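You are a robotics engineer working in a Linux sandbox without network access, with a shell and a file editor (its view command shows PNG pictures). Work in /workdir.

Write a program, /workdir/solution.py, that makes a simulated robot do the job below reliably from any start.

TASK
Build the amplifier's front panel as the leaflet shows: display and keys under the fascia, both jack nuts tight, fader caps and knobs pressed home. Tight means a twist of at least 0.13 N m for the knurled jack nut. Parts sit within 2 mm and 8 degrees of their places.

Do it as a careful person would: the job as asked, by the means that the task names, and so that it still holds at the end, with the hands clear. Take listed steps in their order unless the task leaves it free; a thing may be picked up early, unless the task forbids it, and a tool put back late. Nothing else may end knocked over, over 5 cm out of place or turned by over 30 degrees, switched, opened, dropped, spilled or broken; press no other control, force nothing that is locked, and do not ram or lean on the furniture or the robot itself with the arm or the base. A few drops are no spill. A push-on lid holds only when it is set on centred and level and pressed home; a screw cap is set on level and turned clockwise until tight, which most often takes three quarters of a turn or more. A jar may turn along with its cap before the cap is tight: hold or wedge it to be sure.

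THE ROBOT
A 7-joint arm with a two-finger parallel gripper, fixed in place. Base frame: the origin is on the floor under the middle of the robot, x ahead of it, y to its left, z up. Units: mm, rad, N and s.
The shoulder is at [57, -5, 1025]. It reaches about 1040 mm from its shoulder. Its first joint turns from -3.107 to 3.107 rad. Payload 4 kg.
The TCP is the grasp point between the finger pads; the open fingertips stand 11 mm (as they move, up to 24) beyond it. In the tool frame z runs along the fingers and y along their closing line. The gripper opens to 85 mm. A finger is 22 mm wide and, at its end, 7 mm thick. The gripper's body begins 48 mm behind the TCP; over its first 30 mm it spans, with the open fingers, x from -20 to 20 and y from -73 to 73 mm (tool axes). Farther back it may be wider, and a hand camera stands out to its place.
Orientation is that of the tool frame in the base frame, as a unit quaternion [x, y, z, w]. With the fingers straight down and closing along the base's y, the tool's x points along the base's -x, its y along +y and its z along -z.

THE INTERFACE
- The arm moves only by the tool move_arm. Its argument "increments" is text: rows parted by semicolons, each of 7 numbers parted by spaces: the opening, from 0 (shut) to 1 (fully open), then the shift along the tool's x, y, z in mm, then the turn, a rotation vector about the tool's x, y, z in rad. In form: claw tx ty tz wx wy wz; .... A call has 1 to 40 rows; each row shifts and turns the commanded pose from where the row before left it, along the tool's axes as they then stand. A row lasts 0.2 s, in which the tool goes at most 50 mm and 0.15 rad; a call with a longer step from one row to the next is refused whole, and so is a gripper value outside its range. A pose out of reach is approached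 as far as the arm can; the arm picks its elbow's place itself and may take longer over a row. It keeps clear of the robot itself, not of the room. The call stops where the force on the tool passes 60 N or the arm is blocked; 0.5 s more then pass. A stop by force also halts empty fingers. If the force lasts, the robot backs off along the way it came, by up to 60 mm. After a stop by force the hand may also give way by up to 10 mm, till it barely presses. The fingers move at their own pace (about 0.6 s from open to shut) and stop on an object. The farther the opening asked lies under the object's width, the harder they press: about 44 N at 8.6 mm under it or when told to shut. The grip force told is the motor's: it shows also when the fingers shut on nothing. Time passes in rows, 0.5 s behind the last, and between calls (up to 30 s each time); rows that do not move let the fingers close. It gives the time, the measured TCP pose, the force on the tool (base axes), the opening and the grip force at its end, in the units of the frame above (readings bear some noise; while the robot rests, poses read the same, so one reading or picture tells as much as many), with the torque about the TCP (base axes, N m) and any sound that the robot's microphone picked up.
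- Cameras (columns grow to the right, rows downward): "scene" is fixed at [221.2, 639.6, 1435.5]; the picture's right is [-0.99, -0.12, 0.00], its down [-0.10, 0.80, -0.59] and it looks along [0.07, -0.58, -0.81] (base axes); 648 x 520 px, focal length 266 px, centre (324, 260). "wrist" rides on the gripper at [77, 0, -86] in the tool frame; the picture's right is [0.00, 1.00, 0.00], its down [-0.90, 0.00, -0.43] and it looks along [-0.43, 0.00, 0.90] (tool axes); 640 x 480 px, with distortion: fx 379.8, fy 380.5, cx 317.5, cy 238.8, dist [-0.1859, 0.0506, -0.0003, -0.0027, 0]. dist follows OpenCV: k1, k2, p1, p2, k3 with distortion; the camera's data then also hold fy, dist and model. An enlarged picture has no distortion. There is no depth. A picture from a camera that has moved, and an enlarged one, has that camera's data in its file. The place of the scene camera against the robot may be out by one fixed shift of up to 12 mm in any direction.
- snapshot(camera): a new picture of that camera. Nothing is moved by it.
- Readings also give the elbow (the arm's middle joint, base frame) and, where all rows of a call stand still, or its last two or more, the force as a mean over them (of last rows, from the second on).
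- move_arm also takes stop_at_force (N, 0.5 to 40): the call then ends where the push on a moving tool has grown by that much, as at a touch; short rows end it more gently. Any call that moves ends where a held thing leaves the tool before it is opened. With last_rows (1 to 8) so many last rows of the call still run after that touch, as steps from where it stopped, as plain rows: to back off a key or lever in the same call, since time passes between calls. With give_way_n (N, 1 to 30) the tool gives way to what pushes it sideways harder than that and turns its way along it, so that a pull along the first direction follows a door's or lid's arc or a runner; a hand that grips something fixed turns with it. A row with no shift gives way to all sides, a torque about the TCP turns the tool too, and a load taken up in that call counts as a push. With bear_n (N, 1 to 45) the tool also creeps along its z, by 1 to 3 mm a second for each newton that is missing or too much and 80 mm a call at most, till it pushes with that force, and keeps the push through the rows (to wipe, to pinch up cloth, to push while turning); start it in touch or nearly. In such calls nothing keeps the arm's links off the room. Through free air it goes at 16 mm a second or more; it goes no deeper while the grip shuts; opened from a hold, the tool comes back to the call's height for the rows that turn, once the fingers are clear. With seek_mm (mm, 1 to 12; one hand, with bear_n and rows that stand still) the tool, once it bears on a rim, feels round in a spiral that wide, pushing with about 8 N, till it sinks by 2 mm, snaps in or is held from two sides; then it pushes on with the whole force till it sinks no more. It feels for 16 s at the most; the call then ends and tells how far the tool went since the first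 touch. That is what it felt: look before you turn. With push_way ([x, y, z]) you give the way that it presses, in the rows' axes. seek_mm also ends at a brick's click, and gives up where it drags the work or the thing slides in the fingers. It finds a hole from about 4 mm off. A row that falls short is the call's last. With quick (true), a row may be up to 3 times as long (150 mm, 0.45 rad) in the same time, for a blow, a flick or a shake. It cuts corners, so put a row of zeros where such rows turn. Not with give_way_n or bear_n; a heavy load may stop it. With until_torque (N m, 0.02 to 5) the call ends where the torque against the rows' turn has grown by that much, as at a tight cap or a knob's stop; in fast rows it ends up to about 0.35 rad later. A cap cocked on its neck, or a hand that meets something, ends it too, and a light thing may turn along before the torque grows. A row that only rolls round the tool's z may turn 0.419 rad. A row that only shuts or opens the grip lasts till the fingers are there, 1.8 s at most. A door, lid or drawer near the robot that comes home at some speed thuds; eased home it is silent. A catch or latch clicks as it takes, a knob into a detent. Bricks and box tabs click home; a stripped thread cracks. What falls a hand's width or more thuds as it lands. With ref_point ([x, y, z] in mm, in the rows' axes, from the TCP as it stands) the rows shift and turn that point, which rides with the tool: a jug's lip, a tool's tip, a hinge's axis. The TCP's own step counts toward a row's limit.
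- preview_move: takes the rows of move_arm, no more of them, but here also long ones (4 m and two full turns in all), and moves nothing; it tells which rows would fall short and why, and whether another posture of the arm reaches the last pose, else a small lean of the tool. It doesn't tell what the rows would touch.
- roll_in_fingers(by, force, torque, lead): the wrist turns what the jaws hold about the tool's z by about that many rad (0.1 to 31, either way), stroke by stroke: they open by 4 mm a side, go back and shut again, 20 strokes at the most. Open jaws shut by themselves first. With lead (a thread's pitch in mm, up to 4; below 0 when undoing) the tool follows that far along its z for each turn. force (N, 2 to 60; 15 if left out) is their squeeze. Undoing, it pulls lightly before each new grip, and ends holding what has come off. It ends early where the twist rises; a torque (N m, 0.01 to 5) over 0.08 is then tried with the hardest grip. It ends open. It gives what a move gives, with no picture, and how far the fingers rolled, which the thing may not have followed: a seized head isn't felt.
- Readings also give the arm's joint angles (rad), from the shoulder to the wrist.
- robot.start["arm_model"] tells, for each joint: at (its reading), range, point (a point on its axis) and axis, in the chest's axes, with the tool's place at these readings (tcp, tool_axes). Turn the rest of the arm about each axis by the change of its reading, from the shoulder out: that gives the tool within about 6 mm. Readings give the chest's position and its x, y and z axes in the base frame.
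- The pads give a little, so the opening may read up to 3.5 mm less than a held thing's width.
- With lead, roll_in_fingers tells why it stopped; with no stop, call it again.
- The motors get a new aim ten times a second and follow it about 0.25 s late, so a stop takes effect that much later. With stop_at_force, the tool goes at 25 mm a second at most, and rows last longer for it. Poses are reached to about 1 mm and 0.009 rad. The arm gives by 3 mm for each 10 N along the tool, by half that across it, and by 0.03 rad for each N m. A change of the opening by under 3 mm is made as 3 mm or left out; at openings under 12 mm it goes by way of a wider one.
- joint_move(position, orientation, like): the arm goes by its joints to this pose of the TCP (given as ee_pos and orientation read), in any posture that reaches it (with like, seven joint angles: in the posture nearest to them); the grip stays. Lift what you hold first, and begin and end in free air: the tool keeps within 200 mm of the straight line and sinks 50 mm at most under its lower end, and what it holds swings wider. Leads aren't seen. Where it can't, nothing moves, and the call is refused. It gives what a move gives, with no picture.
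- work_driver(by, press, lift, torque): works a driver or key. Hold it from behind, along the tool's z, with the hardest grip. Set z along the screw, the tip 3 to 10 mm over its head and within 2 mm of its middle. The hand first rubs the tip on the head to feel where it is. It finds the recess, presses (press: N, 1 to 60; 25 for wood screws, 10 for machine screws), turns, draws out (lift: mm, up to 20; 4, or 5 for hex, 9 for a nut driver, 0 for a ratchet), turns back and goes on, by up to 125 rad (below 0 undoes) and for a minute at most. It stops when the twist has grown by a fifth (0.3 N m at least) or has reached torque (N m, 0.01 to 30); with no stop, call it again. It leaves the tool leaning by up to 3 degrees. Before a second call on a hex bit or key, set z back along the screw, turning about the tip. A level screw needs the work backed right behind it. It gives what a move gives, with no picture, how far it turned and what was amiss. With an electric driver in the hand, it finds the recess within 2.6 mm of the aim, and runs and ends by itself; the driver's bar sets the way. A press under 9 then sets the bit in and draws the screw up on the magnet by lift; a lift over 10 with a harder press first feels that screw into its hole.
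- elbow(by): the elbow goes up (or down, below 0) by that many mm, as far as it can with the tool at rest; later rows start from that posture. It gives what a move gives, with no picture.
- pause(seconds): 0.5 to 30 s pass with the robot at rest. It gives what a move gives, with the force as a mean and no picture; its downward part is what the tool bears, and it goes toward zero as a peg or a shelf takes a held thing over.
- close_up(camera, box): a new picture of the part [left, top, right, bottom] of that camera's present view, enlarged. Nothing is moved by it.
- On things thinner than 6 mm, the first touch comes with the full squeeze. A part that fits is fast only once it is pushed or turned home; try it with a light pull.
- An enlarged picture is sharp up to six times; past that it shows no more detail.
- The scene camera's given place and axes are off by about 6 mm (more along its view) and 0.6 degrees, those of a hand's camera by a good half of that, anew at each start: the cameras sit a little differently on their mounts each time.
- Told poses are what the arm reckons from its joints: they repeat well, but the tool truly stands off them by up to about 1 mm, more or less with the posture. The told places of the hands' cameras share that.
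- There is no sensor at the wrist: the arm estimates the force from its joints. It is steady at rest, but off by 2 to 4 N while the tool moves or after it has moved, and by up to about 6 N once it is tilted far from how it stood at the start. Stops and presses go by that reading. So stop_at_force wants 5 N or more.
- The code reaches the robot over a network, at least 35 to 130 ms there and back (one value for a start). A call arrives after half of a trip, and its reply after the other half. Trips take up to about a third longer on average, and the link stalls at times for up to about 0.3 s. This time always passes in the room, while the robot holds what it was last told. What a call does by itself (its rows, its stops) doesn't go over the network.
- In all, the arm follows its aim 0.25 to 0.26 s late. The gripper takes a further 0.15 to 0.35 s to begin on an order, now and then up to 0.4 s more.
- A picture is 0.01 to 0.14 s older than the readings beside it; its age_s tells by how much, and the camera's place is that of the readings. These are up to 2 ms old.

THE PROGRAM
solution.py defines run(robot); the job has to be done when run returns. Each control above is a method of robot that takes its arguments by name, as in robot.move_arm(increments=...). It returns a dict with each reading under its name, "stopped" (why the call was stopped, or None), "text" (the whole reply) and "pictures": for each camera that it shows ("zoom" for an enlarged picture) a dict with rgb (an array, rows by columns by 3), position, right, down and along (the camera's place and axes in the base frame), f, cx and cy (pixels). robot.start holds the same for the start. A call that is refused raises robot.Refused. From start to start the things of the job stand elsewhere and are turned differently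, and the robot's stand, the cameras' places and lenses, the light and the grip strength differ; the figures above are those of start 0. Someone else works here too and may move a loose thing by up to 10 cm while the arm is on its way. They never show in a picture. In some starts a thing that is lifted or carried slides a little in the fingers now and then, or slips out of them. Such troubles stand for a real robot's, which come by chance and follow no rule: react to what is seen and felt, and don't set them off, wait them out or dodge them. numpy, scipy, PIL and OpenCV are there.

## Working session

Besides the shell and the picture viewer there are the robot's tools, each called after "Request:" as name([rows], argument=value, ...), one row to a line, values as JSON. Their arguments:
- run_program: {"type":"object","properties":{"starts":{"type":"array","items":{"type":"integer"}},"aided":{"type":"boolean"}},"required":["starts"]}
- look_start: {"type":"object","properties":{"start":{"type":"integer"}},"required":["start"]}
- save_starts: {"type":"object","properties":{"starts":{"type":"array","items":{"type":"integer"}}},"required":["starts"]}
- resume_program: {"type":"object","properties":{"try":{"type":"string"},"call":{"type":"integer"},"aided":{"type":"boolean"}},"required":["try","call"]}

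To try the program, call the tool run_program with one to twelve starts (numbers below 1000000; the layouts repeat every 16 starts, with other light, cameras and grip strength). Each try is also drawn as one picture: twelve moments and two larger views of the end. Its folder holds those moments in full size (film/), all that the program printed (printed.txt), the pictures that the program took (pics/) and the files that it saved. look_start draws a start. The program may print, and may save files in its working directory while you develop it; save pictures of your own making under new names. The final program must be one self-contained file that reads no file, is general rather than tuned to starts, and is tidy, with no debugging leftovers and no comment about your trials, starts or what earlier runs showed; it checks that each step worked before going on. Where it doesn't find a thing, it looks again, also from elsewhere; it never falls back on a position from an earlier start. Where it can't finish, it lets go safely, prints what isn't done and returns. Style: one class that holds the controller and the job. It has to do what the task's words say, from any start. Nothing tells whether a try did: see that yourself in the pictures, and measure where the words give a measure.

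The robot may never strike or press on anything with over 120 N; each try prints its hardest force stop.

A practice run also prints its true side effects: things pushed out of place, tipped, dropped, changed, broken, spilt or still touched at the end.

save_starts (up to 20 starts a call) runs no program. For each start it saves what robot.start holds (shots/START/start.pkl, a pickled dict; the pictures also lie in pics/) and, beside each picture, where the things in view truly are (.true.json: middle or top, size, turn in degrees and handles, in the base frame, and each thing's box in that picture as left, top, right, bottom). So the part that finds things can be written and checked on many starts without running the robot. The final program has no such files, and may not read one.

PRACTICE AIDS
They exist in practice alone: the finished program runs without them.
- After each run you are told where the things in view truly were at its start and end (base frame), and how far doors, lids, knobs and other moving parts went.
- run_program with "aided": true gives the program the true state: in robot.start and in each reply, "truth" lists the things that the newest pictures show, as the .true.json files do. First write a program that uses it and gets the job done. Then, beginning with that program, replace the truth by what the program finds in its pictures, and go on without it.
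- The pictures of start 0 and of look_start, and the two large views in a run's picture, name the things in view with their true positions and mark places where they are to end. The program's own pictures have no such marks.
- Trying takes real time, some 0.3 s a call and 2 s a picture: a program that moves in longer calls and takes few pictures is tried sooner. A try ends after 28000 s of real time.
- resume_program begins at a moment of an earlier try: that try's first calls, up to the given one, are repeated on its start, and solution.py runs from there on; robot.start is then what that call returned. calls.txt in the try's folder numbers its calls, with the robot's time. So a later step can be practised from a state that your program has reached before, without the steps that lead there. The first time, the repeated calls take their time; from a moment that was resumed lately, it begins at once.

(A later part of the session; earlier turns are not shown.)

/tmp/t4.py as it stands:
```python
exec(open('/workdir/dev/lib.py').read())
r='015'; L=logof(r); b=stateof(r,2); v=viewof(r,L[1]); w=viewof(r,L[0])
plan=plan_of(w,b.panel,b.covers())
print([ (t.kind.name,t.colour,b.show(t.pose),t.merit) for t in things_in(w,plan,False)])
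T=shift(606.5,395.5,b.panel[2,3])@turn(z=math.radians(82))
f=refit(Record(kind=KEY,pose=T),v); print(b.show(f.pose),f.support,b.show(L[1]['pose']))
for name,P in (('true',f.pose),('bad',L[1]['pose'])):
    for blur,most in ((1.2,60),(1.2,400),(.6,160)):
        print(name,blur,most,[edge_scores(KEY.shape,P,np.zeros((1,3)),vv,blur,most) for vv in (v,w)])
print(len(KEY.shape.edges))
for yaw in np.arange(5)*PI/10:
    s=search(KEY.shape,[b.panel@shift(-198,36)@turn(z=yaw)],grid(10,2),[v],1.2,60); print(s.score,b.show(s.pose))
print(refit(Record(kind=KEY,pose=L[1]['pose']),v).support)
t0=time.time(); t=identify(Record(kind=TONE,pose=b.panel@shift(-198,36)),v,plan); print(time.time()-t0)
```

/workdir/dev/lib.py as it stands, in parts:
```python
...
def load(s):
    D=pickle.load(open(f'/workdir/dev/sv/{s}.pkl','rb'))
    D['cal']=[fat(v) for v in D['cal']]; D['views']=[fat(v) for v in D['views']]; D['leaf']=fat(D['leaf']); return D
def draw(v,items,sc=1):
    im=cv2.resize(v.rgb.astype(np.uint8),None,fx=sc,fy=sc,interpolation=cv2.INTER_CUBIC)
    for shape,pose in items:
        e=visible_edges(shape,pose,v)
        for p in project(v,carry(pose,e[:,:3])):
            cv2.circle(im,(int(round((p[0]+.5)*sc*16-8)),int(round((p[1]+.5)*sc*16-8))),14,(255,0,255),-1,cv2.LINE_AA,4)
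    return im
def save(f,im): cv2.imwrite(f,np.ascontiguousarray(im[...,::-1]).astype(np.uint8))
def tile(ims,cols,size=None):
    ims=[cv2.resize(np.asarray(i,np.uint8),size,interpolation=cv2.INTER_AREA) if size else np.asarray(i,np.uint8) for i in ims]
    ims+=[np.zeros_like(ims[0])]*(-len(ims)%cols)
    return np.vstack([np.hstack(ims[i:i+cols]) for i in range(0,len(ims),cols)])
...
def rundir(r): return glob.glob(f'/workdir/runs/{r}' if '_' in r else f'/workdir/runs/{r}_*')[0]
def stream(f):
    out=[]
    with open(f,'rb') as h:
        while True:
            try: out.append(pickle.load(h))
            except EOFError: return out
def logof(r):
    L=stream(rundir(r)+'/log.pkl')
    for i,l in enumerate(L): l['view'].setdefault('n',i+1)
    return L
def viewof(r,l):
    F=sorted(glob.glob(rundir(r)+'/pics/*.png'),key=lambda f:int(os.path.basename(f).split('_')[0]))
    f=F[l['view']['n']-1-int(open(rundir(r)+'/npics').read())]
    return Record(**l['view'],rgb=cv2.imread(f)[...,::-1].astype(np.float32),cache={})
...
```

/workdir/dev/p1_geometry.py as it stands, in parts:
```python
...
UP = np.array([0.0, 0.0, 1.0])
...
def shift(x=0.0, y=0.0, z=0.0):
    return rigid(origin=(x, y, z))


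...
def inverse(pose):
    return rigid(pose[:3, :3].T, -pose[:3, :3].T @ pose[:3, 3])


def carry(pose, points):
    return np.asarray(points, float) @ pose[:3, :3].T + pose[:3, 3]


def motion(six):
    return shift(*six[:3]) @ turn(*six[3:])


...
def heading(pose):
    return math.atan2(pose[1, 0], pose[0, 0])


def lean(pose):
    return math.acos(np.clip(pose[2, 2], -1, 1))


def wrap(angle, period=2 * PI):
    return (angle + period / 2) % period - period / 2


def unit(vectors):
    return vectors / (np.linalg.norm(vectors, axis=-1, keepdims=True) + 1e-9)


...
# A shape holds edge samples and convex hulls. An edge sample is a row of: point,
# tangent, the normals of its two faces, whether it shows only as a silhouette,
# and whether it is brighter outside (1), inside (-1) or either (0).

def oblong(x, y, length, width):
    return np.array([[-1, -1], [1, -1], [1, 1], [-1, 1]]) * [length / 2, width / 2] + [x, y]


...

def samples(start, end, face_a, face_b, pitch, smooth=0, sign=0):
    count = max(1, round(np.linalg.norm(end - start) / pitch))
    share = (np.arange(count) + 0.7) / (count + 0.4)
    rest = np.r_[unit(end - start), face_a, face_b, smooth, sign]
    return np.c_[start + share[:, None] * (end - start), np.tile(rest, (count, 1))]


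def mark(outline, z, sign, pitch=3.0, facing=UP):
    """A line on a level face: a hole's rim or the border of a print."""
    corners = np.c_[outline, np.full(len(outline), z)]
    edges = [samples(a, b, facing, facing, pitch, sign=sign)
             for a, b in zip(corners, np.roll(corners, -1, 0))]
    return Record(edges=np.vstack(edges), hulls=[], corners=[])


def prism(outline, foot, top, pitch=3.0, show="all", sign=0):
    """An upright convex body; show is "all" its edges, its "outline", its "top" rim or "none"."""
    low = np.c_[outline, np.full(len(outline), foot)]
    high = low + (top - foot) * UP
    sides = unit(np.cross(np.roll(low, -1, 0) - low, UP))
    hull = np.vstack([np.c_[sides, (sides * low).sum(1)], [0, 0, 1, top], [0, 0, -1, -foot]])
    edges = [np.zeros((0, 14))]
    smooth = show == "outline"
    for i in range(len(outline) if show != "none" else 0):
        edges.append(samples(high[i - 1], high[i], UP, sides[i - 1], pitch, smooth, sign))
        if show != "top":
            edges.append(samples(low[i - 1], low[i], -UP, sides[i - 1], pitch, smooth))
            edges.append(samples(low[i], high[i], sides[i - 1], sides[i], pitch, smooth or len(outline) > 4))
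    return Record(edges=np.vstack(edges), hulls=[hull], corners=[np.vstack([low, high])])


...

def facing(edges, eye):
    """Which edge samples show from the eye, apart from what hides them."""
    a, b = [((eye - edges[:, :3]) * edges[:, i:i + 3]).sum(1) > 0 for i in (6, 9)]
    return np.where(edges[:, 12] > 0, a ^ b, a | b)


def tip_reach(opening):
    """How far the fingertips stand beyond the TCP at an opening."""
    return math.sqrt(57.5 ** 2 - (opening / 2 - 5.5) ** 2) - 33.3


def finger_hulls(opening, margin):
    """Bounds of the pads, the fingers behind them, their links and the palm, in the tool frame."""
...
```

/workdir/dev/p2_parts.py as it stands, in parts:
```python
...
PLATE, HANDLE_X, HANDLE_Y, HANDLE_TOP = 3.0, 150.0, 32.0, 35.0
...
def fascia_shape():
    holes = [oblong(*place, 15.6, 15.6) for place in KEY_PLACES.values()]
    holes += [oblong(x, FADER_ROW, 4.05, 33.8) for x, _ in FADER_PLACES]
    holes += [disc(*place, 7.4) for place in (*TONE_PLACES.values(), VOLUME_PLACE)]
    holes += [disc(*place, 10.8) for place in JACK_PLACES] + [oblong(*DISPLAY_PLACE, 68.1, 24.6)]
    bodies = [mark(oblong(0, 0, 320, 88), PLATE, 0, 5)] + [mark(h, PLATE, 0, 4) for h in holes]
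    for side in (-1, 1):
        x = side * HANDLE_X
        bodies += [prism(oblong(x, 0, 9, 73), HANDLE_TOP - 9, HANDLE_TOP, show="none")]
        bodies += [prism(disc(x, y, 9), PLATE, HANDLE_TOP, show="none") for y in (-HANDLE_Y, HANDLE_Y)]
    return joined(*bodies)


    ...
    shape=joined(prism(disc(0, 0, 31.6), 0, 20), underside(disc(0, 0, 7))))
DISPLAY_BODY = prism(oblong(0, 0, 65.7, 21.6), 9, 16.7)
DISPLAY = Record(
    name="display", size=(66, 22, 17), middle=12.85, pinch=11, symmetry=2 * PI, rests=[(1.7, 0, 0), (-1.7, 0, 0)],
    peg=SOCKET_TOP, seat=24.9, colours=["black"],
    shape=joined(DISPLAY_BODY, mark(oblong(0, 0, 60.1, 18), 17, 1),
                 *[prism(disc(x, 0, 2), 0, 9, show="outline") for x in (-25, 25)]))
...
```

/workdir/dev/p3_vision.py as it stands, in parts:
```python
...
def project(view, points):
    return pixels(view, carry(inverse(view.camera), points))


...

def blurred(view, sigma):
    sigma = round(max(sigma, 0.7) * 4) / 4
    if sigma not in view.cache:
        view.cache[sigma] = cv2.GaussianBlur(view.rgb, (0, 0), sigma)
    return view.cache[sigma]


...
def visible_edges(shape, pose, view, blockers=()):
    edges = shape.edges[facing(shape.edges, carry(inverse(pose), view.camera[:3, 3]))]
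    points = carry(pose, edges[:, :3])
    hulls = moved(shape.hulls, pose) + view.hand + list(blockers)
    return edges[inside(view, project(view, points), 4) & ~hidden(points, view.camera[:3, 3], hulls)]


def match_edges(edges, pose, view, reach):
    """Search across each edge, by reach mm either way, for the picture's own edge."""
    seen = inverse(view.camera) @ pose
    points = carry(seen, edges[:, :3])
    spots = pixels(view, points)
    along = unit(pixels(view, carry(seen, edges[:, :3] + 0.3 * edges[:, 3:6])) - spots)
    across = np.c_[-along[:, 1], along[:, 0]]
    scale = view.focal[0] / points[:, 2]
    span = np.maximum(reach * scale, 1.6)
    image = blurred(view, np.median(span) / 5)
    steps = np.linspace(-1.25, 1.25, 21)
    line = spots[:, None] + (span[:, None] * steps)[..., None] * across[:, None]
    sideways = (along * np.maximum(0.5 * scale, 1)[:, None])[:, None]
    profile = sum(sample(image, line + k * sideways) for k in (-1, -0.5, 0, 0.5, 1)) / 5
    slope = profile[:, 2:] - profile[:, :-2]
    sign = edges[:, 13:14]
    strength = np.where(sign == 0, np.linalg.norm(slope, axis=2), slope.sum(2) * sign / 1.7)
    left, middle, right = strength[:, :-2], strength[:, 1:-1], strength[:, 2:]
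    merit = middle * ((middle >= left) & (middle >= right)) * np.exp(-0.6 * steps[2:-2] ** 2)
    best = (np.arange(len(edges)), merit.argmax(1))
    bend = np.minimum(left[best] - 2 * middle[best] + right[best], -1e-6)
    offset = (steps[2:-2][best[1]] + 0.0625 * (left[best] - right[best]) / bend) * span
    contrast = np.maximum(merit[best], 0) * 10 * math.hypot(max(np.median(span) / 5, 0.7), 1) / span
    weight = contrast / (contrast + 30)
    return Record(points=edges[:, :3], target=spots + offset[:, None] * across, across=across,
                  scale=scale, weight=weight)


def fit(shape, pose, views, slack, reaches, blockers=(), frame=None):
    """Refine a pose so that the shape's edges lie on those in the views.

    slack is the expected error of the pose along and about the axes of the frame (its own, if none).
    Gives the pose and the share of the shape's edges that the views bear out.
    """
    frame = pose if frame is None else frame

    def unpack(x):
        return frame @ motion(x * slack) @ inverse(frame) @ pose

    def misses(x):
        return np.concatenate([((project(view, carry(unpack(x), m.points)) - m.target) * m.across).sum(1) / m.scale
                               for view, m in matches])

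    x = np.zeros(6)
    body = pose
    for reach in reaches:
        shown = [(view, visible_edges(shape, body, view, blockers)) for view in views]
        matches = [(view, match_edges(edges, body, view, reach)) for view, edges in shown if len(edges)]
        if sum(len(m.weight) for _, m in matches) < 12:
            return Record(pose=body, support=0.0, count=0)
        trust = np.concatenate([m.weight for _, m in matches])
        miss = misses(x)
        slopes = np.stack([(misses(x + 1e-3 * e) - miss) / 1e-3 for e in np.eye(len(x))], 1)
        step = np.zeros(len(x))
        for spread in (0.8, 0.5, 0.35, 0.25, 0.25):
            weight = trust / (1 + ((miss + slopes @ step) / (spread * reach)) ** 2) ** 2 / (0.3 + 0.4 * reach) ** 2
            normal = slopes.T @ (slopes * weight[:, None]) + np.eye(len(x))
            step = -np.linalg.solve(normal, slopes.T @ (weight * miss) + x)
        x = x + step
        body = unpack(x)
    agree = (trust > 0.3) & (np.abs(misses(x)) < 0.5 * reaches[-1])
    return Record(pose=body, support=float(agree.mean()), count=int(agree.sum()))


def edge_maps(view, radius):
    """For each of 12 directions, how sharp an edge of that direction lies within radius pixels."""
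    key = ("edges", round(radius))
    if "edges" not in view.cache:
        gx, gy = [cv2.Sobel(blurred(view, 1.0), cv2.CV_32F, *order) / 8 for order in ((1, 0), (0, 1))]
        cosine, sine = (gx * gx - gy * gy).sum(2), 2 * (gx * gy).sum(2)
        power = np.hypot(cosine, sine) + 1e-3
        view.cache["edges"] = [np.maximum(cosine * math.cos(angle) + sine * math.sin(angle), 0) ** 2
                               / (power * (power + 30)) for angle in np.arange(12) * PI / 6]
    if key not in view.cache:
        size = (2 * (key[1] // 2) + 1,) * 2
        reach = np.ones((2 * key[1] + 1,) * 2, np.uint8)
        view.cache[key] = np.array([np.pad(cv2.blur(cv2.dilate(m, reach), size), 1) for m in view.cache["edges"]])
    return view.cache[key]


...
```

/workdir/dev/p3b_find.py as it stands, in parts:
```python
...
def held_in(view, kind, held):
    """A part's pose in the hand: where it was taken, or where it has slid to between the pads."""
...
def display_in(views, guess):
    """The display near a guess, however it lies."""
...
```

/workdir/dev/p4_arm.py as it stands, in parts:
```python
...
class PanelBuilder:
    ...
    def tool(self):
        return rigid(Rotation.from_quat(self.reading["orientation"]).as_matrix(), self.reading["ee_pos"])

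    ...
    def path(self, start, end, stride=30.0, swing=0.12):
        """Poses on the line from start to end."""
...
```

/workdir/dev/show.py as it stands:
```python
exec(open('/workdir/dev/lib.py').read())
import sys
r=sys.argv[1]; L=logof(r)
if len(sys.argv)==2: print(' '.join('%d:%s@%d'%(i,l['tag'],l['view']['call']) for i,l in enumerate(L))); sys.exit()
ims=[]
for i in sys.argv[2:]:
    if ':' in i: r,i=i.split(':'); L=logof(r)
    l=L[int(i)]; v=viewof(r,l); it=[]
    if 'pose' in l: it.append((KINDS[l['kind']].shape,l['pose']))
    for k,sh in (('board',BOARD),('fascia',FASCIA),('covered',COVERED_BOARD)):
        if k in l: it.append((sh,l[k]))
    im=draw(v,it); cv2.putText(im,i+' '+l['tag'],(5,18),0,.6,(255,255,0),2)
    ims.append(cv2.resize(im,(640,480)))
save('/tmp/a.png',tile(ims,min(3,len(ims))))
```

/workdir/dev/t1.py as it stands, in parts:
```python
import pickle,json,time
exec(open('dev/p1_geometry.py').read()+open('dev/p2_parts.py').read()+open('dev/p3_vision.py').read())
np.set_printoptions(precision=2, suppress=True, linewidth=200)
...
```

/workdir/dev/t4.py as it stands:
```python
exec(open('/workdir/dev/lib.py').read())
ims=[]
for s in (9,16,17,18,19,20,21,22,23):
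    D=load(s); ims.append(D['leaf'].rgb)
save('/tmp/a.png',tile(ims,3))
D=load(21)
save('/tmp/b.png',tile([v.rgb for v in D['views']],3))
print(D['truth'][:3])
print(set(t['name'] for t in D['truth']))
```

Request:
run_program(starts=[16,20,25], aided=true)

```text
start 16: the program ran to its end; ended at 189 s after 129 calls; force stops 0; side effects: none; picture: runs/016_start16/film.png
truly, at the start (base frame, mm): fascia plate middle [499.0, 289.0, 766.0], turned -39.0 degrees; display module middle [319.0, 229.0, 749.0], turned 131.0 degrees; key cap middle [393.0, 570.0, 758.0], turned -39.0 degrees; key cap middle [432.0, 538.0, 758.0], turned -34.0 degrees; key cap middle [339.0, 543.0, 758.0], turned -44.0 degrees; key cap middle [400.0, 518.0, 758.0], turned -86.0 degrees; knurled jack nut middle [273.0, 487.0, 753.0], turned -39.0 degrees; knurled jack nut middle [324.0, 446.0, 753.0], turned -39.0 degrees; fader cap middle [354.0, 311.0, 756.0], turned -3.0 degrees; fader cap middle [384.0, 283.0, 756.0], turned -75.0 degrees; fader cap middle [439.0, 215.0, 756.0], turned -35.0 degrees; fader cap middle [481.0, 181.0, 756.0], turned -43.0 degrees; fader cap middle [524.0, 146.0, 756.0], turned -39.0 degrees; tone knob middle [721.0, 204.0, 758.0], turned -39.0 degrees; tone knob middle [758.0, 148.0, 758.0], turned -39.0 degrees; tone knob middle [682.0, 133.0, 758.0], turned -39.0 degrees
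truly, at the end (base frame, mm): fascia plate middle [499.0, 289.0, 766.0], turned -39.0 degrees; display module middle [526.0, 439.0, 780.0], turned -40.0 degrees; key cap middle [368.0, 612.0, 758.0], turned 7.0 degrees; key cap middle [393.0, 570.0, 758.0], turned -39.0 degrees; key cap middle [432.0, 538.0, 758.0], turned -34.0 degrees; key cap middle [339.0, 543.0, 758.0], turned -44.0 degrees; key cap middle [400.0, 518.0, 758.0], turned -86.0 degrees; knurled jack nut middle [273.0, 487.0, 753.0], turned -39.0 degrees; knurled jack nut middle [324.0, 446.0, 753.0], turned -39.0 degrees; fader cap middle [354.0, 311.0, 756.0], turned -3.0 degrees; fader cap middle [384.0, 283.0, 756.0], turned -75.0 degrees; fader cap middle [481.0, 181.0, 756.0], turned -43.0 degrees; fader cap middle [524.0, 146.0, 756.0], turned -39.0 degrees; tone knob middle [721.0, 204.0, 758.0], turned -39.0 degrees; tone knob middle [758.0, 148.0, 758.0], turned -39.0 degrees; tone knob middle [682.0, 133.0, 758.0], turned -39.0 degrees
Stopped: the display did not snap home. Not done: display, blue key, green key, yellow key, white key, red key, fascia, nut 1, nut 2, fader cap 1, fader cap 2, fader cap 3, fader cap 4, fader cap 5, blue tone knob, green tone knob, red tone knob, volume knob.

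start 20: the program ran to its end; ended at 137 s after 97 calls; force stops 0; side effects: none; picture: runs/016_start20/film.png
truly, at the start (base frame, mm): fascia plate middle [581.0, 187.0, 766.0], turned -47.0 degrees; display module middle [370.0, 185.0, 747.0], turned -39.0 degrees; key cap middle [480.0, 517.0, 758.0], turned -52.0 degrees; key cap middle [514.0, 480.0, 758.0], turned -47.0 degrees; key cap middle [548.0, 443.0, 758.0], turned -42.0 degrees; key cap middle [457.0, 461.0, 758.0], turned -52.0 degrees; key cap middle [492.0, 406.0, 758.0], turned 148.0 degrees; knurled jack nut middle [385.0, 414.0, 753.0], turned -47.0 degrees; knurled jack nut middle [429.0, 367.0, 753.0], turned -47.0 degrees; fader cap middle [436.0, 203.0, 756.0], turned -51.0 degrees; fader cap middle [474.0, 163.0, 756.0], turned -47.0 degrees; fader cap middle [511.0, 123.0, 756.0], turned -43.0 degrees; fader cap middle [548.0, 82.0, 756.0], turned -51.0 degrees; fader cap middle [566.0, 48.0, 756.0], turned -157.0 degrees; tone knob middle [789.0, 73.0, 758.0], turned -47.0 degrees; tone knob middle [830.0, -2.0, 758.0], turned 22.0 degrees
truly, at the end (base frame, mm): fascia plate middle [581.0, 187.0, 766.0], turned -47.0 degrees; display module middle [642.0, 345.0, 783.0], turned -47.0 degrees; key cap middle [481.0, 517.0, 758.0], turned -52.0 degrees; key cap middle [514.0, 480.0, 758.0], turned -47.0 degrees; key cap middle [548.0, 443.0, 758.0], turned -42.0 degrees; key cap middle [457.0, 461.0, 758.0], turned -52.0 degrees; key cap middle [492.0, 406.0, 758.0], turned 148.0 degrees; knurled jack nut middle [385.0, 414.0, 753.0], turned -47.0 degrees; knurled jack nut middle [429.0, 367.0, 753.0], turned -47.0 degrees; fader cap middle [436.0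, 203.0, 756.0], turned -51.0 degrees; fader cap middle [474.0, 163.0, 756.0], turned -47.0 degrees; fader cap middle [511.0, 123.0, 756.0], turned -43.0 degrees; fader cap middle [548.0, 82.0, 756.0], turned -51.0 degrees; fader cap middle [566.0, 48.0, 756.0], turned -157.0 degrees; tone knob middle [789.0, 73.0, 758.0], turned -47.0 degrees; tone knob middle [830.0, -2.0, 758.0], turned 22.0 degrees
Stopped: END. Not done: blue key, green key, yellow key, white key, red key, fascia, nut 1, nut 2, fader cap 1, fader cap 2, fader cap 3, fader cap 4, fader cap 5, blue tone knob, green tone knob, red tone knob, volume knob.

start 25: the program ran to its end; ended at 94 s after 63 calls; force stops 0; side effects: none; picture: runs/016_start25/film.png
truly, at the start (base frame, mm): fascia plate middle [622.0, 138.0, 766.0], turned -47.0 degrees; display module middle [403.0, 172.0, 753.0], turned 29.0 degrees; key cap middle [518.0, 466.0, 758.0], turned -52.0 degrees; key cap middle [553.0, 430.0, 758.0], turned -47.0 degrees; key cap middle [606.0, 395.0, 758.0], turned 82.0 degrees; key cap middle [506.0, 419.0, 758.0], turned -163.0 degrees; key cap middle [551.0, 378.0, 758.0], turned 50.0 degrees; knurled jack nut middle [421.0, 343.0, 753.0], turned -171.0 degrees; knurled jack nut middle [468.0, 316.0, 753.0], turned -47.0 degrees; fader cap middle [480.0, 177.0, 756.0], turned 132.0 degrees; fader cap middle [511.0, 143.0, 756.0], turned -74.0 degrees; fader cap middle [554.0, 94.0, 756.0], turned -21.0 degrees; fader cap middle [591.0, 33.0, 756.0], turned -51.0 degrees; fader cap middle [629.0, -7.0, 756.0], turned -47.0 degrees; tone knob middle [831.0, 26.0, 758.0], turned -47.0 degrees; tone knob middle [861.0, -35.0, 758.0], turned -47.0 degrees
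truly, at the end (base frame, mm): fascia plate middle [622.0, 138.0, 766.0], turned -47.0 degrees; display module middle [682.0, 296.0, 783.0], turned -47.0 degrees; key cap middle [518.0, 466.0, 758.0], turned -52.0 degrees; key cap middle [553.0, 430.0, 758.0], turned -47.0 degrees; key cap middle [606.0, 395.0, 758.0], turned 82.0 degrees; key cap middle [506.0, 419.0, 758.0], turned -163.0 degrees; key cap middle [551.0, 378.0, 758.0], turned 50.0 degrees; knurled jack nut middle [421.0, 343.0, 753.0], turned -171.0 degrees; knurled jack nut middle [468.0, 316.0, 753.0], turned -47.0 degrees; fader cap middle [480.0, 177.0, 756.0], turned 132.0 degrees; fader cap middle [511.0, 143.0, 756.0], turned -74.0 degrees; fader cap middle [554.0, 94.0, 756.0], turned -21.0 degrees; fader cap middle [591.0, 33.0, 756.0], turned -51.0 degrees; fader cap middle [629.0, -7.0, 756.0], turned -47.0 degrees; tone knob middle [831.0, 26.0, 758.0], turned -47.0 degrees; tone knob middle [861.0, -35.0, 758.0], turned -47.0 degrees
Stopped: END. Not done: blue key, green key, yellow key, white key, red key, fascia, nut 1, nut 2, fader cap 1, fader cap 2, fader cap 3, fader cap 4, fader cap 5, blue tone knob, green tone knob, red tone knob, volume knob.
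```

```bash
cd /workdir; for s in 16 20 25; do echo "#### $s"; sed -n '5,60p' runs/016_start$s/notes.txt | grep -v "^stock" | cut -c1-280; python dev/show.py 016_start$s; done
```

```text
#### 16
== 0 display call 28 log 6 t 43.9 cpu 7
display 0.66 [-100.17 -291.87    8.53   15.03  178.05    3.63]
  no plan
  plan 4.13 66 lean 0.66 0.74 roll -0.02 -0.05 tip [-0.   -4.6  10.41] to [  86.55 -171.72   12.86]
  take 0.47 [0.19 0.23 0.01]
  grip 66.0 [ 0.28  0.   -1.57  0.    1.73 -0.  ] [-0.5, 2.9, 6.2]
  held 0.48 [ 0.4  -0.27  0.13  1.22 -1.15 -1.76] slid 0.69 [  2.75  -0.07   2.07   3.04 302.11  -2.09]
  SLID
  push 0.3,-0.4,3.1 F0,0,0 | 0.2,-0.3,3.1 F-1,-1,3 | 0.3,-0.3,3.0 F-1,-2,5
display 0.76 [  95.85 -156.19   20.93   46.69  172.74    5.73]
  no plan
  plan 3.01 66 lean 1.03 0.48 roll -0.05 -0.40 tip [ 0.    5.08 10.14] to [  98.72 -159.55   12.86]
  take 0.57 [-0.42  0.36 -0.  ]
  grip 66.0 [ 1.07  0.   -0.92  0.    5.65  0.  ] [-2.8, -2.3, -0.9]
  held 0.29 [ 0.67  0.16  0.3  -4.22  1.39  6.05] slid 0.56 [  0.31  -0.15   1.99   6.17 -69.57  -5.58]
  SLID
  push 0.1,-0.2,3.2 F0,0,0 | 0.3,-0.3,3.2 F1,-0,4 | 0.4,-0.2,3.1 F-0,-3,7
display 0.73 [ 100.8  -159.     14.42  -50.65  -88.03   92.4 ]
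  plan 3.78 66 lean 0.65 0.87 roll 2.40 0.13 tip [ 0.    1.93 13.96] to [-74.   22.   28.4]
  take 0.61 [-0.85  0.14 -0.1 ]
  grip 66.0 [ 0.15 -0.   -0.27 -0.   -4.09 -0.  ] [0.4, -0.2, -2.3]
  held 0.46 [ 0.31  0.    0.17 -2.8  -2.85  3.23] slid 0.76 [ -1.63   0.07   5.14  -4.19 265.22   2.76]
  SLID
  panel 0.79 59 [-0.31 -0.56 -0.07 -0.18 -0.11 -0.07]
  push -0.6,0.6,11.0 F0,0,0 | 0.2,0.3,9.6 F0,-0,3 | 0.7,-0.3,6.9 F-2,1,1 | -0.4,-0.5,5.0 F-0,-0,0
  push 0.3,0.2,9.3 F0,0,0 | 0.5,0.3,7.1 F-1,2,1 | -0.5,0.2,5.3 F-1,1,2 | -0.1,-0.7,2.6 F-0,2,1 | -0.2,0.3,1.2 F-0,2,1 | 0.1,0.0,-1.0 F-1,-1,0 | 0.1,0.5,-1.8 F-3,-2,2 | 0.3,0.5,-2.0 F-3,1,5 | 0.3,1.8,-4.0 F-1,2,4
  push -0.3,-0.3,9.0 F0,0,0 | -0.3,0.1,6.7 F0,1,-0 | 0.8,0.2,5.1 F-1,-0,-1 | 0.0,0.1,3.2 F-0,1,-3 | 0.1,0.3,0.5 F1,-1,-2 | 0.6,-0.3,-1.0 F2,-1,-0 | -0.2,0.3,-2.2 F2,-1,0
0:survey@18 1:survey@20 2:survey@22 3:survey@24 4:survey@26 5:survey@28 6:display@30 7:display@32 8:display@34 9:take@36 10:held@42 11:display@53 12:display@55 13:display@57 14:take@59 15:held@65 16:display@75 17:display@77 18:display@79 19:take@81 20:held@90 21:panel@91
#### 20
== 0 display call 28 log 6 t 45.5 cpu 7
display 0.62 [-140.39 -281.98   -8.89   36.45    2.66    8.23]
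  no plan
  plan 0.48 66 lean 0.06 0.04 roll 0.33 0.03 tip [-0.   -2.57  8.37] to [  87.33 -150.5     0.7 ]
  take 0.75 [0.   0.17 0.01]
  grip 66.0 [-0.17 -0.   -0.32  0.    2.23  0.  ] [0.9, 0.7, 1.6]
  held 0.55 [-0.21 -0.18 -0.08  0.03  0.14  2.49] slid 0.50 [ 0.57 -0.1  -1.08 -0.48  2.21  1.45]
  push 0.2,0.0,3.8 F0,0,0 | 0.3,0.1,3.8 F0,-2,4 | 0.5,0.4,3.8 F-1,-3,6
display 0.76 [  88.86 -149.36    3.55   36.32   -9.46  -29.3 ]
  plan 3.32 66 lean 0.73 0.09 roll 0.02 0.21 tip [ 0.    0.   11.01] to [-74.   22.   28.4]
  take 0.91 [-0.35 -0.01 -0.  ]
  grip 66.0 [-0.05 -0.   -0.22 -0.    6.99  0.  ] [2.8, -1.8, 1.8]
  held 0.62 [-0.26 -0.15 -0.1   3.22 -0.01 -3.56] slid 0.63 [-0.57 -0.18  0.3   3.24 -2.54 -2.66]
  panel 0.91 156 [-0.16 -0.87  0.29  0.03 -0.08 -0.1 ]
  push -0.2,0.3,10.8 F0,0,0 | -0.0,0.2,9.0 F1,0,-1 | 0.1,-0.0,7.9 F0,-0,0 | 0.1,-0.0,7.5 F0,-1,2 | 0.5,-0.1,6.5 F1,-1,4 | 0.5,-0.1,6.4 F0,-2,6 | 0.4,-0.0,5.7 F0,-4,10 | 0.4,-0.3,4.5 F-0,-3,14
  push -0.0,-0.4,8.9 F0,0,0 | 0.2,0.0,6.3 F1,-1,1 | -0.0,-0.1,5.6 F1,-1,2 | -0.0,-0.1,5.6 F1,-2,5 | -0.0,-0.1,5.5 F0,-4,10 | -0.0,-0.2,5.5 F1,-4,14 | 0.1,-0.1,5.1 F0,-6,19 | -0.0,-0.2,4.5 F-1,-6,22 | -0.0,-0.1,0.7 F0,-4,21!
  panel 0.79 116 [-0.09 -0.58  0.06  0.18 -0.11 -0.31]
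  check 0.74 [ 0.18 -0.06  0.38  2.45  1.8  -1.61]
0:survey@18 1:survey@20 2:survey@22 3:survey@24 4:survey@26 5:survey@28 6:display@30 7:display@32 8:display@34 9:take@36 10:held@45 11:display@56 12:display@58 13:display@60 14:take@62 15:held@69 16:panel@70 17:panel@96 18:check@96
#### 25
== 0 display call 28 log 6 t 44.1 cpu 7
display 0.78 [-177.86 -264.34   -2.66   26.78    6.83   76.66]
  plan 2.48 22 lean 0.49 0.09 roll 0.48 -1.31 tip [-5.8   0.    8.49] to [-74.   22.   28.4]
  take 0.80 [ 0.02  0.11 -0.01]
  grip 22.4 [-0.28 -0.   -0.17 -0.    0.82 -0.  ] [-0.2, -2.1, 2.2]
  held 0.75 [-0.02  0.23 -0.05  0.26 -8.22  3.07] slid 0.76 [ 0.51  0.15 -0.78  0.97 -0.67  2.59]
  panel 0.90 129 [ 0.01 -0.17  0.08 -0.04 -0.44 -0.28]
  push -0.3,-0.4,12.5 F0,0,0 | -0.4,0.6,11.0 F-3,-3,0 | 0.1,0.6,9.2 F0,1,2 | 0.3,0.4,8.7 F1,0,4 | 0.4,0.5,8.4 F1,-0,6 | 0.3,0.5,8.2 F0,-2,10 | 0.2,0.5,7.9 F-0,-4,15 | -0.3,0.4,6.1 F-0,-3,19 | -0.4,0.5,5.8 F-1,-5,20 | -0.4,0.4,5.7 F-0,-5,21
  push -0.4,0.4,5.7 F-0,-5,21 | -0.3,0.0,1.1 F-3,-4,22!
  panel 0.82 126 [ 0.54 -0.1   0.35  0.02  0.37 -0.1 ]
  check 0.75 [ 0.14  0.03  0.32 -1.06  1.42 -0.8 ]
0:survey@18 1:survey@20 2:survey@22 3:survey@24 4:survey@26 5:survey@28 6:display@30 7:display@32 8:display@34 9:take@36 10:held@42 11:panel@43 12:panel@62 13:check@62
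```

```bash
cd /workdir; python dev/show.py 016_start16 6 8 9 10 13 14 16 19 20
```

```text
(no output)
```

View /tmp/a.png

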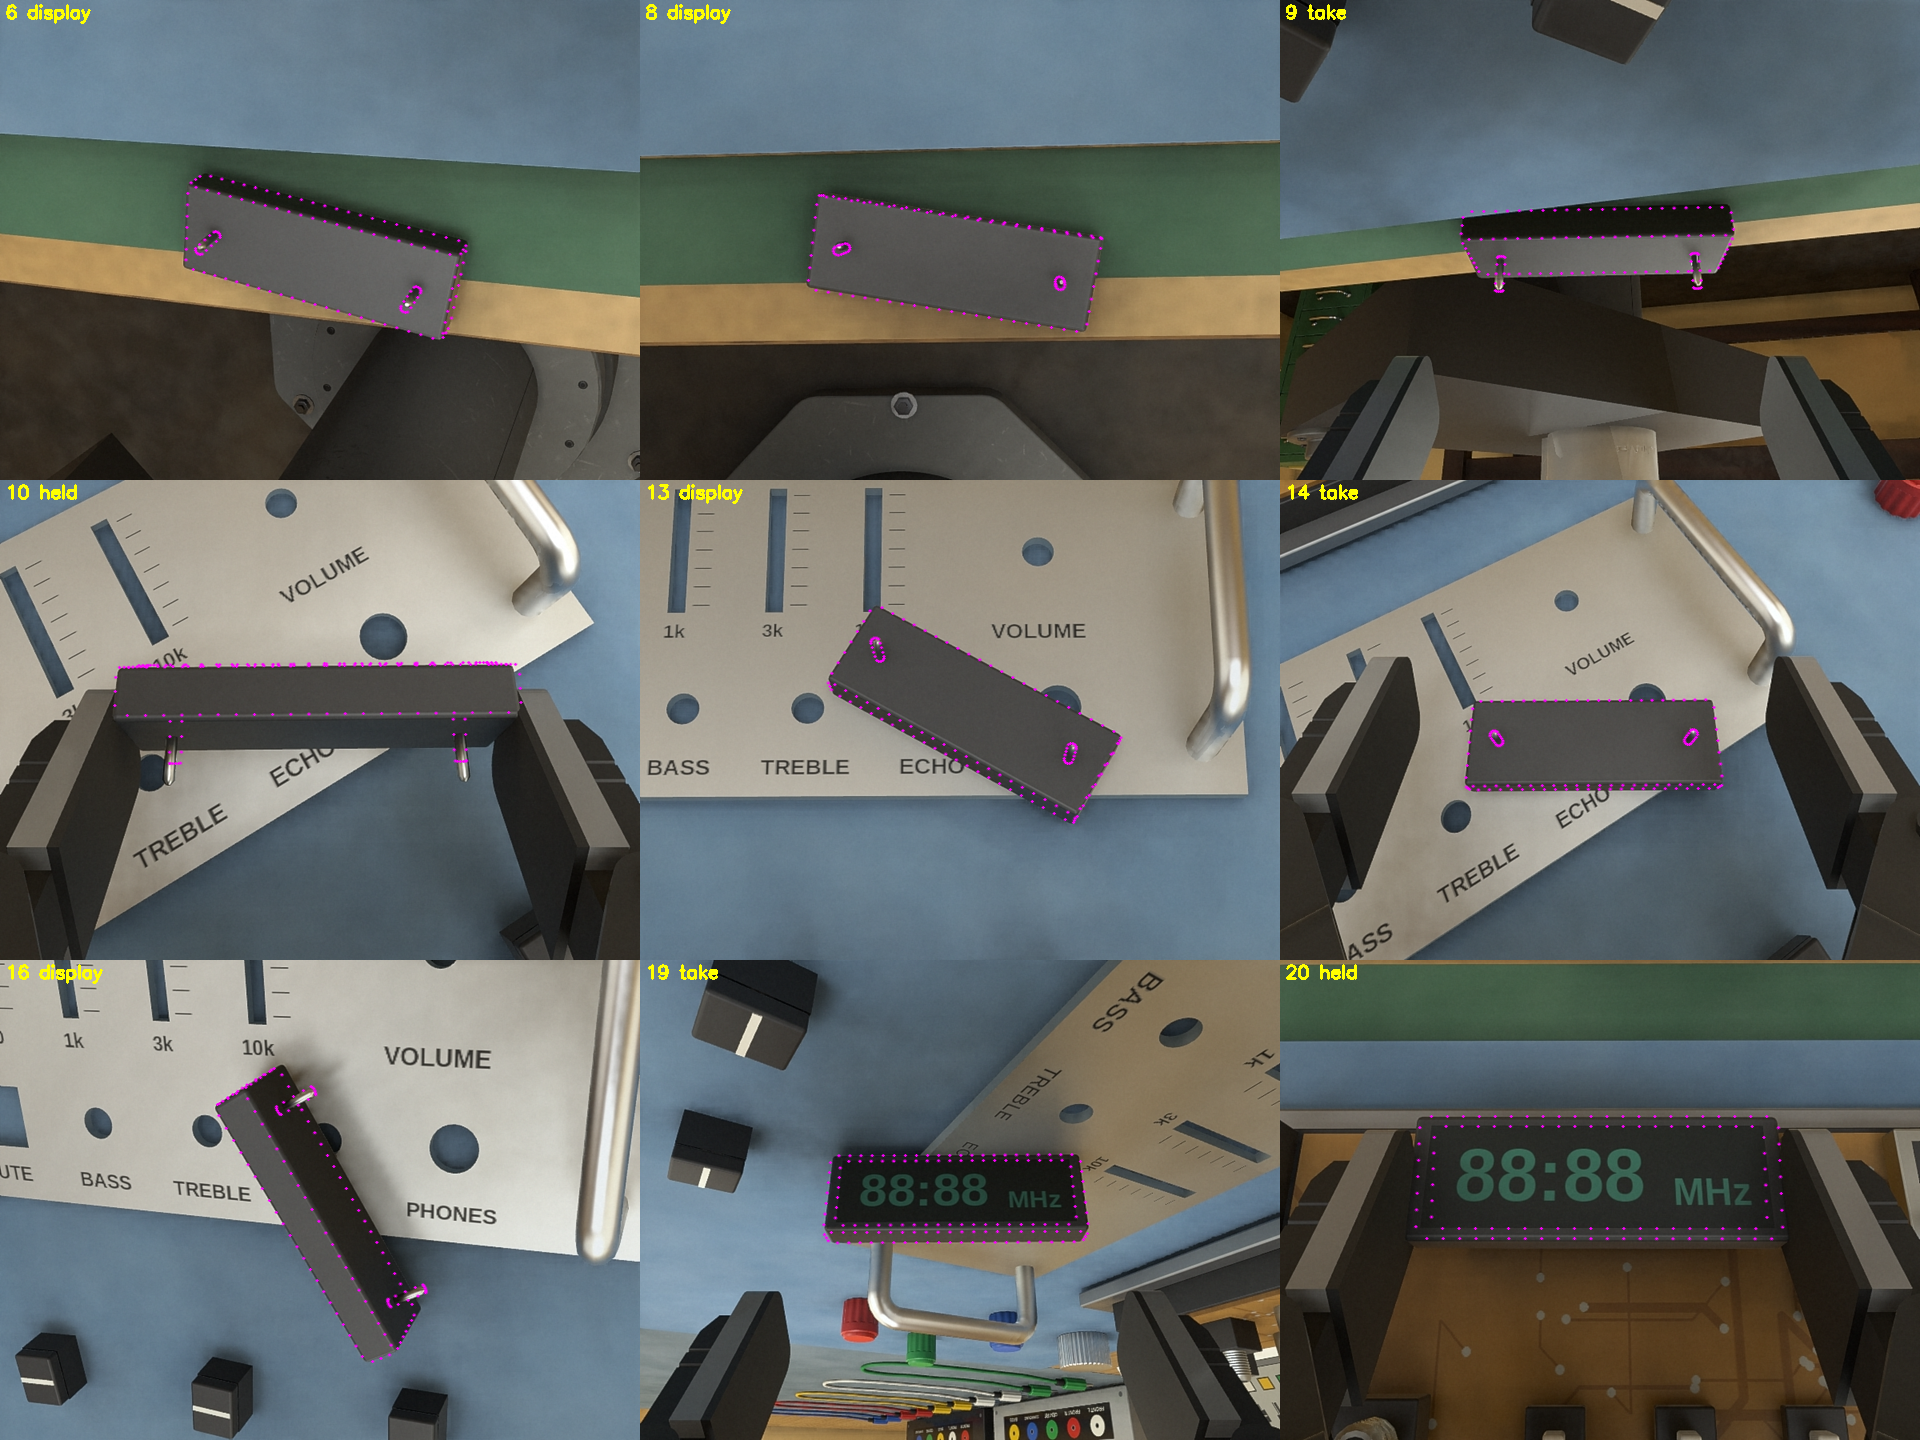

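```bash
cd /workdir; mkdir -p dev/ds; cat >> dev/lib.py <<'E'
def truthat(r,call):
    T=stream(rundir(r)+'/truth.pkl'); return [t for c,ts in T if c==call for t in ts]
def pack(r,l):
    v=viewof(r,l); return {**l,'png':cv2.imencode('.png',v.rgb.astype(np.uint8))[1],'truth':truthat(r,l['view']['call']),'run':r}
def unpack(l): return Record(**l['view'],rgb=cv2.imdecode(l['png'],1).astype(np.float32),cache={})
def dataset(tag): return [l for f in sorted(glob.glob(f'/workdir/dev/ds/{tag}_*.pkl')) for l in pickle.load(open(f,'rb'))]
E
cat > dev/harvest.py <<'E'
exec(open('/workdir/dev/lib.py').read())
import sys
for d in sorted(glob.glob(f'/workdir/runs/{sys.argv[1]}_*')):
    r=os.path.basename(d); L=logof(r)
    for tag in sys.argv[2:] or ('display','held'):
        pickle.dump([pack(r,l) for l in L if l['tag']==tag],open(f'/workdir/dev/ds/{tag}_{r}.pkl','wb'))
E
python dev/harvest.py 016
cat > dev/t17.py <<'E'
exec(open('/workdir/dev/lib.py').read())
D=dataset('display'); ims=[]
for i in range(0,len(D),3):
    V=[unpack(l) for l in D[i:i+3]]; t=[t for l in D[i:i+3] for t in l['truth'] if t['name']=='display module']
    t0=time.time(); f=display_in(V,D[i]['guess'])
    if not t: print(i,D[i]['run'],'%.2f'%f.support,'none there'); continue
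    t=t[0]; print(i,D[i]['run'],'%.2f'%f.support,carry(f.pose,8.5*UP)-t['centre'],'tilt %.1f'%math.degrees(lean(f.pose)),t.get('tilt'),'dyaw %.1f'%wrap(math.degrees(heading(f.pose))-t['yaw'],360),'%.1fs'%(time.time()-t0))
E
timeout 200 python dev/t17.py
python - <<'E'
p='dev/p1_geometry.py'; s=open(p).read()
s=s.replace("a, b = [((eye - edges[:, :3]) * edges[:, i:i + 3]).sum(1) > 0 for i in (6, 9)]","a, b = [(unit(eye - edges[:, :3]) * edges[:, i:i + 3]).sum(1) > 0.1 for i in (6, 9)]")
open(p,'w').write(s)
p='dev/p2_parts.py'; s=open(p).read()
s=s.replace('bodies = [mark(oblong(0, 0, 320, 88), PLATE, 0, 5)] +','bodies = [prism(oblong(0, 0, 320, 88), 0, PLATE, 5, "top")] +')
open(p,'w').write(s)
p='dev/p3_vision.py'; s=open(p).read()
s=s.replace('''def blurred(view, sigma):
''','''def blurred(view, sigma):
    """The picture, smoothed, with more contrast in its dark parts."""
''').replace("cv2.GaussianBlur(view.rgb, (0, 0), sigma)","cv2.GaussianBlur(22 * np.sqrt(view.rgb + 8), (0, 0), sigma)")
s=s.replace('''    sign = edges[:, 13:14]
''','''    slope -= np.median(slope, 1, keepdims=True) * (span > 3)[:, None, None]
    sign = edges[:, 13:14]
''').replace("np.maximum(0.5 * scale, 1)","np.maximum(0.8 * scale, 1)").replace("(trust > 0.3)","(trust > 0.22)")
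open(p,'w').write(s)
E
echo; timeout 200 python dev/t17.py; timeout 100 python /tmp/t4.py | sed -n '2p;15,20p'
```

```text
0 016_start16 0.66 [-0.18 -1.06 -0.2 ] tilt 177.3 180 dyaw -0.2 1.6s
3 016_start16 0.76 [-0.47 -1.    0.21] tilt 176.2 180 dyaw -0.8 1.5s
6 016_start16 0.73 [-0.34 -0.11  0.61] tilt 87.1 90 dyaw -0.6 1.6s
9 016_start20 0.62 [ 0.2   0.55 -0.57] tilt 36.5 37 dyaw -0.1 1.5s
12 016_start20 0.76 [-0.06  0.59 -0.18] tilt 37.1 37 dyaw -0.8 1.5s
15 016_start25 0.78 [-0.9  -0.68  0.73] tilt 25.6 22 dyaw 0.2 1.5s

0 016_start16 0.68 [-0.03 -1.04 -0.02] tilt 177.0 180 dyaw -0.3 1.6s
3 016_start16 0.69 [-0.46 -0.95  0.24] tilt 176.7 180 dyaw -0.8 1.5s
6 016_start16 0.56 [ 0.63 -0.06  1.22] tilt 93.9 90 dyaw -1.0 1.6s
9 016_start20 0.62 [ 0.22  0.58 -0.53] tilt 36.7 37 dyaw -0.0 1.5s
12 016_start20 0.77 [-0.06  0.65 -0.22] tilt 37.1 37 dyaw -0.8 1.6s
15 016_start25 0.80 [-0.94 -0.58  0.71] tilt 25.9 22 dyaw 0.2 1.6s
[-197.73   34.84    0.01    0.05   -0.01  128.43] 0.7802197802197802 [-200.53   43.44    0.      0.01   -0.     27.7 ]
0.17204301075268819
    id key cap green (0, 0, 0) 0.77 0.99
    id jack nut brass (0, 0, 0) 0.26 0.04
    id fader cap black (0, 0, 0) 0.45 0.17
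    id tone knob green (0, 0, 0) 0.40 0.98
    id volume knob silver (0, 0, 0) 0.17 0.64
```

```bash
cd /workdir; python - <<'E'
p='dev/p1_geometry.py'; s=open(p).read()
s=s.replace('''# tangent, the normals of its two faces, whether it shows only as a silhouette,
# and whether it is brighter outside (1), inside (-1) or either (0).''','''# tangent, the normals of its two faces, whether it shows only as a silhouette,
# whether it is brighter outside (1), inside (-1) or either (0), and its radius.''')
s=s.replace("pitch, smooth=0, sign=0):","pitch, smooth=0, sign=0, radius=0.0):").replace("face_a, face_b, smooth, sign]","face_a, face_b, smooth, sign, radius]")
s=s.replace('show="all", sign=0):','show="all", sign=0, radius=0.0):').replace("np.zeros((0, 14))","np.zeros((0, 15))")
s=s.replace('''pitch, smooth, sign))
        if show != "top":
            edges.append(samples(low[i - 1], low[i], -UP, sides[i - 1], pitch, smooth))
            edges.append(samples(low[i], high[i], sides[i - 1], sides[i], pitch, smooth or len(outline) > 4))''','''pitch, smooth, sign, radius))
        if show != "top":
            edges.append(samples(low[i - 1], low[i], -UP, sides[i - 1], pitch, smooth, 0, radius))
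            edges.append(samples(low[i], high[i], sides[i - 1], sides[i], pitch, smooth or len(outline) > 4,
                                 0, radius * (len(outline) == 4)))''')
a=s.index("def facing("); b=s.index("def tip_reach")
s=s[:a]+'''def facing(edges, eye):
    """The edge samples that face the eye, each moved to where its rounded edge shows."""
    sight, face_a, face_b = unit(eye - edges[:, :3]), edges[:, 6:9], edges[:, 9:12]
    a, b = (sight * face_a).sum(1) > 0.1, (sight * face_b).sum(1) > 0.1
    grazing = unit(np.cross(edges[:, 3:6], sight))
    grazing *= np.sign((grazing * (face_a + face_b)).sum(1, keepdims=True))
    bulge = np.where((a ^ b)[:, None], grazing, unit(face_a + face_b))
    edges = np.c_[edges[:, :3] + edges[:, 14:] * (bulge - face_a - face_b), edges[:, 3:]]
    return edges[np.where(edges[:, 12] > 0, a ^ b, a | b)]


'''+s[b:]
open(p,'w').write(s)
p='dev/p3_vision.py'; s=open(p).read()
s=s.replace("shape.edges[facing(shape.edges, carry(inverse(pose), view.camera[:3, 3]))]","facing(shape.edges, carry(inverse(pose), view.camera[:3, 3]))")
a=s.index("def fit("); b=s.index("def edge_maps")
s=s[:a]+'''def fit(shape, pose, views, slack, reaches, blockers=(), frame=None):
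    """Refine a pose so that the shape's edges lie on those in the views.

    slack is the expected error of the pose along and about the axes of the frame (its own, if none);
    of several cameras, each may stand a little off too. Gives the pose and the share of the shape's
    edges that the views bear out.
    """
    frame = pose if frame is None else frame
    wobble = 0.4 * (len(views) > 1)

    def poses_of(x):
        body = frame @ motion(x[:6] * slack) @ inverse(frame) @ pose
        return [shift(*view.camera[:3, :2] @ off * wobble) @ body for view, off in zip(views, x[6:].reshape(-1, 2))] + [body]

    def misses(x):
        return np.concatenate([((project(view, carry(body, m.points)) - m.target) * m.across).sum(1) / m.scale
                               for view, body, m in zip(views, poses_of(x), matches) if m])

    x = np.zeros(6 + 2 * len(views))
    for reach in reaches:
        matches = [match_edges(visible_edges(shape, body, view, blockers), body, view, reach)
                   for view, body in zip(views, poses_of(x))]
        trust = np.concatenate([m.weight if m else [] for m in matches])
        if len(trust) < 12:
            return Record(pose=pose, support=0.0, count=0)
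        miss = misses(x)
        slopes = np.stack([(misses(x + 1e-3 * e) - miss) / 1e-3 for e in np.eye(len(x))], 1)
        step = np.zeros(len(x))
        for spread in (0.8, 0.5, 0.35, 0.25, 0.25):
            weight = trust / (1 + ((miss + slopes @ step) / (spread * reach)) ** 2) ** 2 / (0.3 + 0.4 * reach) ** 2
            normal = slopes.T @ (slopes * weight[:, None]) + np.eye(len(x))
            step = -np.linalg.solve(normal, slopes.T @ (weight * miss) + x)
        x = x + step
    agree = (trust > 0.22) & (np.abs(misses(x)) < 0.5 * reaches[-1])
    return Record(pose=poses_of(x)[-1], support=float(agree.mean()), count=int(agree.sum()))


'''+s[b:]
s=s.replace('''for the picture's own edge."""
''','''for the picture's own edge."""
    if not len(edges):
        return None
''')
open(p,'w').write(s)
p='dev/p2_parts.py'; s=open(p).read()
s=s.replace("prism(oblong(0, 0, 65.7, 21.6), 9, 16.7)","prism(oblong(0, 0, 66, 22), 9, 17, radius=0.8)")
open(p,'w').write(s)
E
timeout 200 python dev/t17.py
cat > /tmp/t5.py <<'E'
exec(open('/workdir/dev/lib.py').read())
ims=[]
for l in dataset('held'):
    v=unpack(l); t=[t for t in l['truth'] if t['name']=='display module'][0]
    h=held_in(v,DISPLAY,inverse(v.tool)@l['prior'])
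    print(l['run'],'prior err',(carry(l['prior'],8.5*UP)-t['centre'])@v.tool[:3,:3],math.degrees(lean(l['prior'])),t.get('tilt'))
    ims.append(draw(v,[(DISPLAY.shape,l['prior'])],2)[240:720,160:1120])
save('/tmp/a.png',tile(ims,2))
E
timeout 100 python /tmp/t5.py
```

```text
0 016_start16 0.32 [ 2.71  1.98 -0.94] tilt 128.3 180 dyaw -0.2 1.4s
3 016_start16 0.66 [ 0.18 -0.71 -0.3 ] tilt 173.1 180 dyaw -0.7 1.3s
6 016_start16 0.65 [ 0.03 -0.21 -1.89] tilt 87.8 90 dyaw -0.7 1.3s
9 016_start20 0.57 [-0.15  0.13 -2.37] tilt 26.3 37 dyaw -0.0 1.3s
12 016_start20 0.43 [-0.41  0.03  6.01] tilt 58.2 37 dyaw -0.5 1.3s
15 016_start25 0.48 [-0.23 -2.44  1.87] tilt 10.3 22 dyaw 0.2 1.3s
  held 0.55 [-1.32 -0.17 -0.5   3.34 -7.58 -3.21] slid 0.47 [  2.36  -0.23  -0.2    2.61 176.86  -2.05]
016_start16 prior err [-0.74  0.44 -0.23] 97.44564930730832 100
  held 0.46 [ 0.69  0.09  0.34 -4.73  1.25  3.57] slid 0.73 [  0.1   -0.31   1.68   4.04 -40.35  -6.65]
  SLID
016_start16 prior err [-0.33  0.19 -2.37] 97.24971870775308 93
  held 0.57 [ 0.42  0.03  0.05 -2.66 -2.39  3.14] slid 0.62 [-0.84 -0.16  1.96 -1.61 -7.99  4.07]
016_start16 prior err [ 0.33 -0.29 -1.11] 0.06342199373187943 3
  held 0.84 [-0.35 -0.16 -0.18  0.24 16.82  2.48] slid 0.75 [-0.03 -0.13 -0.55 -0.44 32.43  1.47]
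016_start20 prior err [0.01 0.1  0.52] 42.35739044912063 44
  held 0.72 [-0.19 -0.21 -0.21  3.19  0.27 -3.61] slid 0.72 [-0.07 -0.22 -0.34  3.43  4.88 -3.47]
016_start20 prior err [ 0.07 -0.09  0.07] 0.07203667723291278 0
  held 0.84 [ 0.16  0.16  0.28  0.75 -0.15  2.22] slid 0.70 [ -0.06   0.06  -0.7   -0.72 -37.49   6.04]
016_start25 prior err [-0.6  -0.12 -0.96] 0.2748718003988247 3
```

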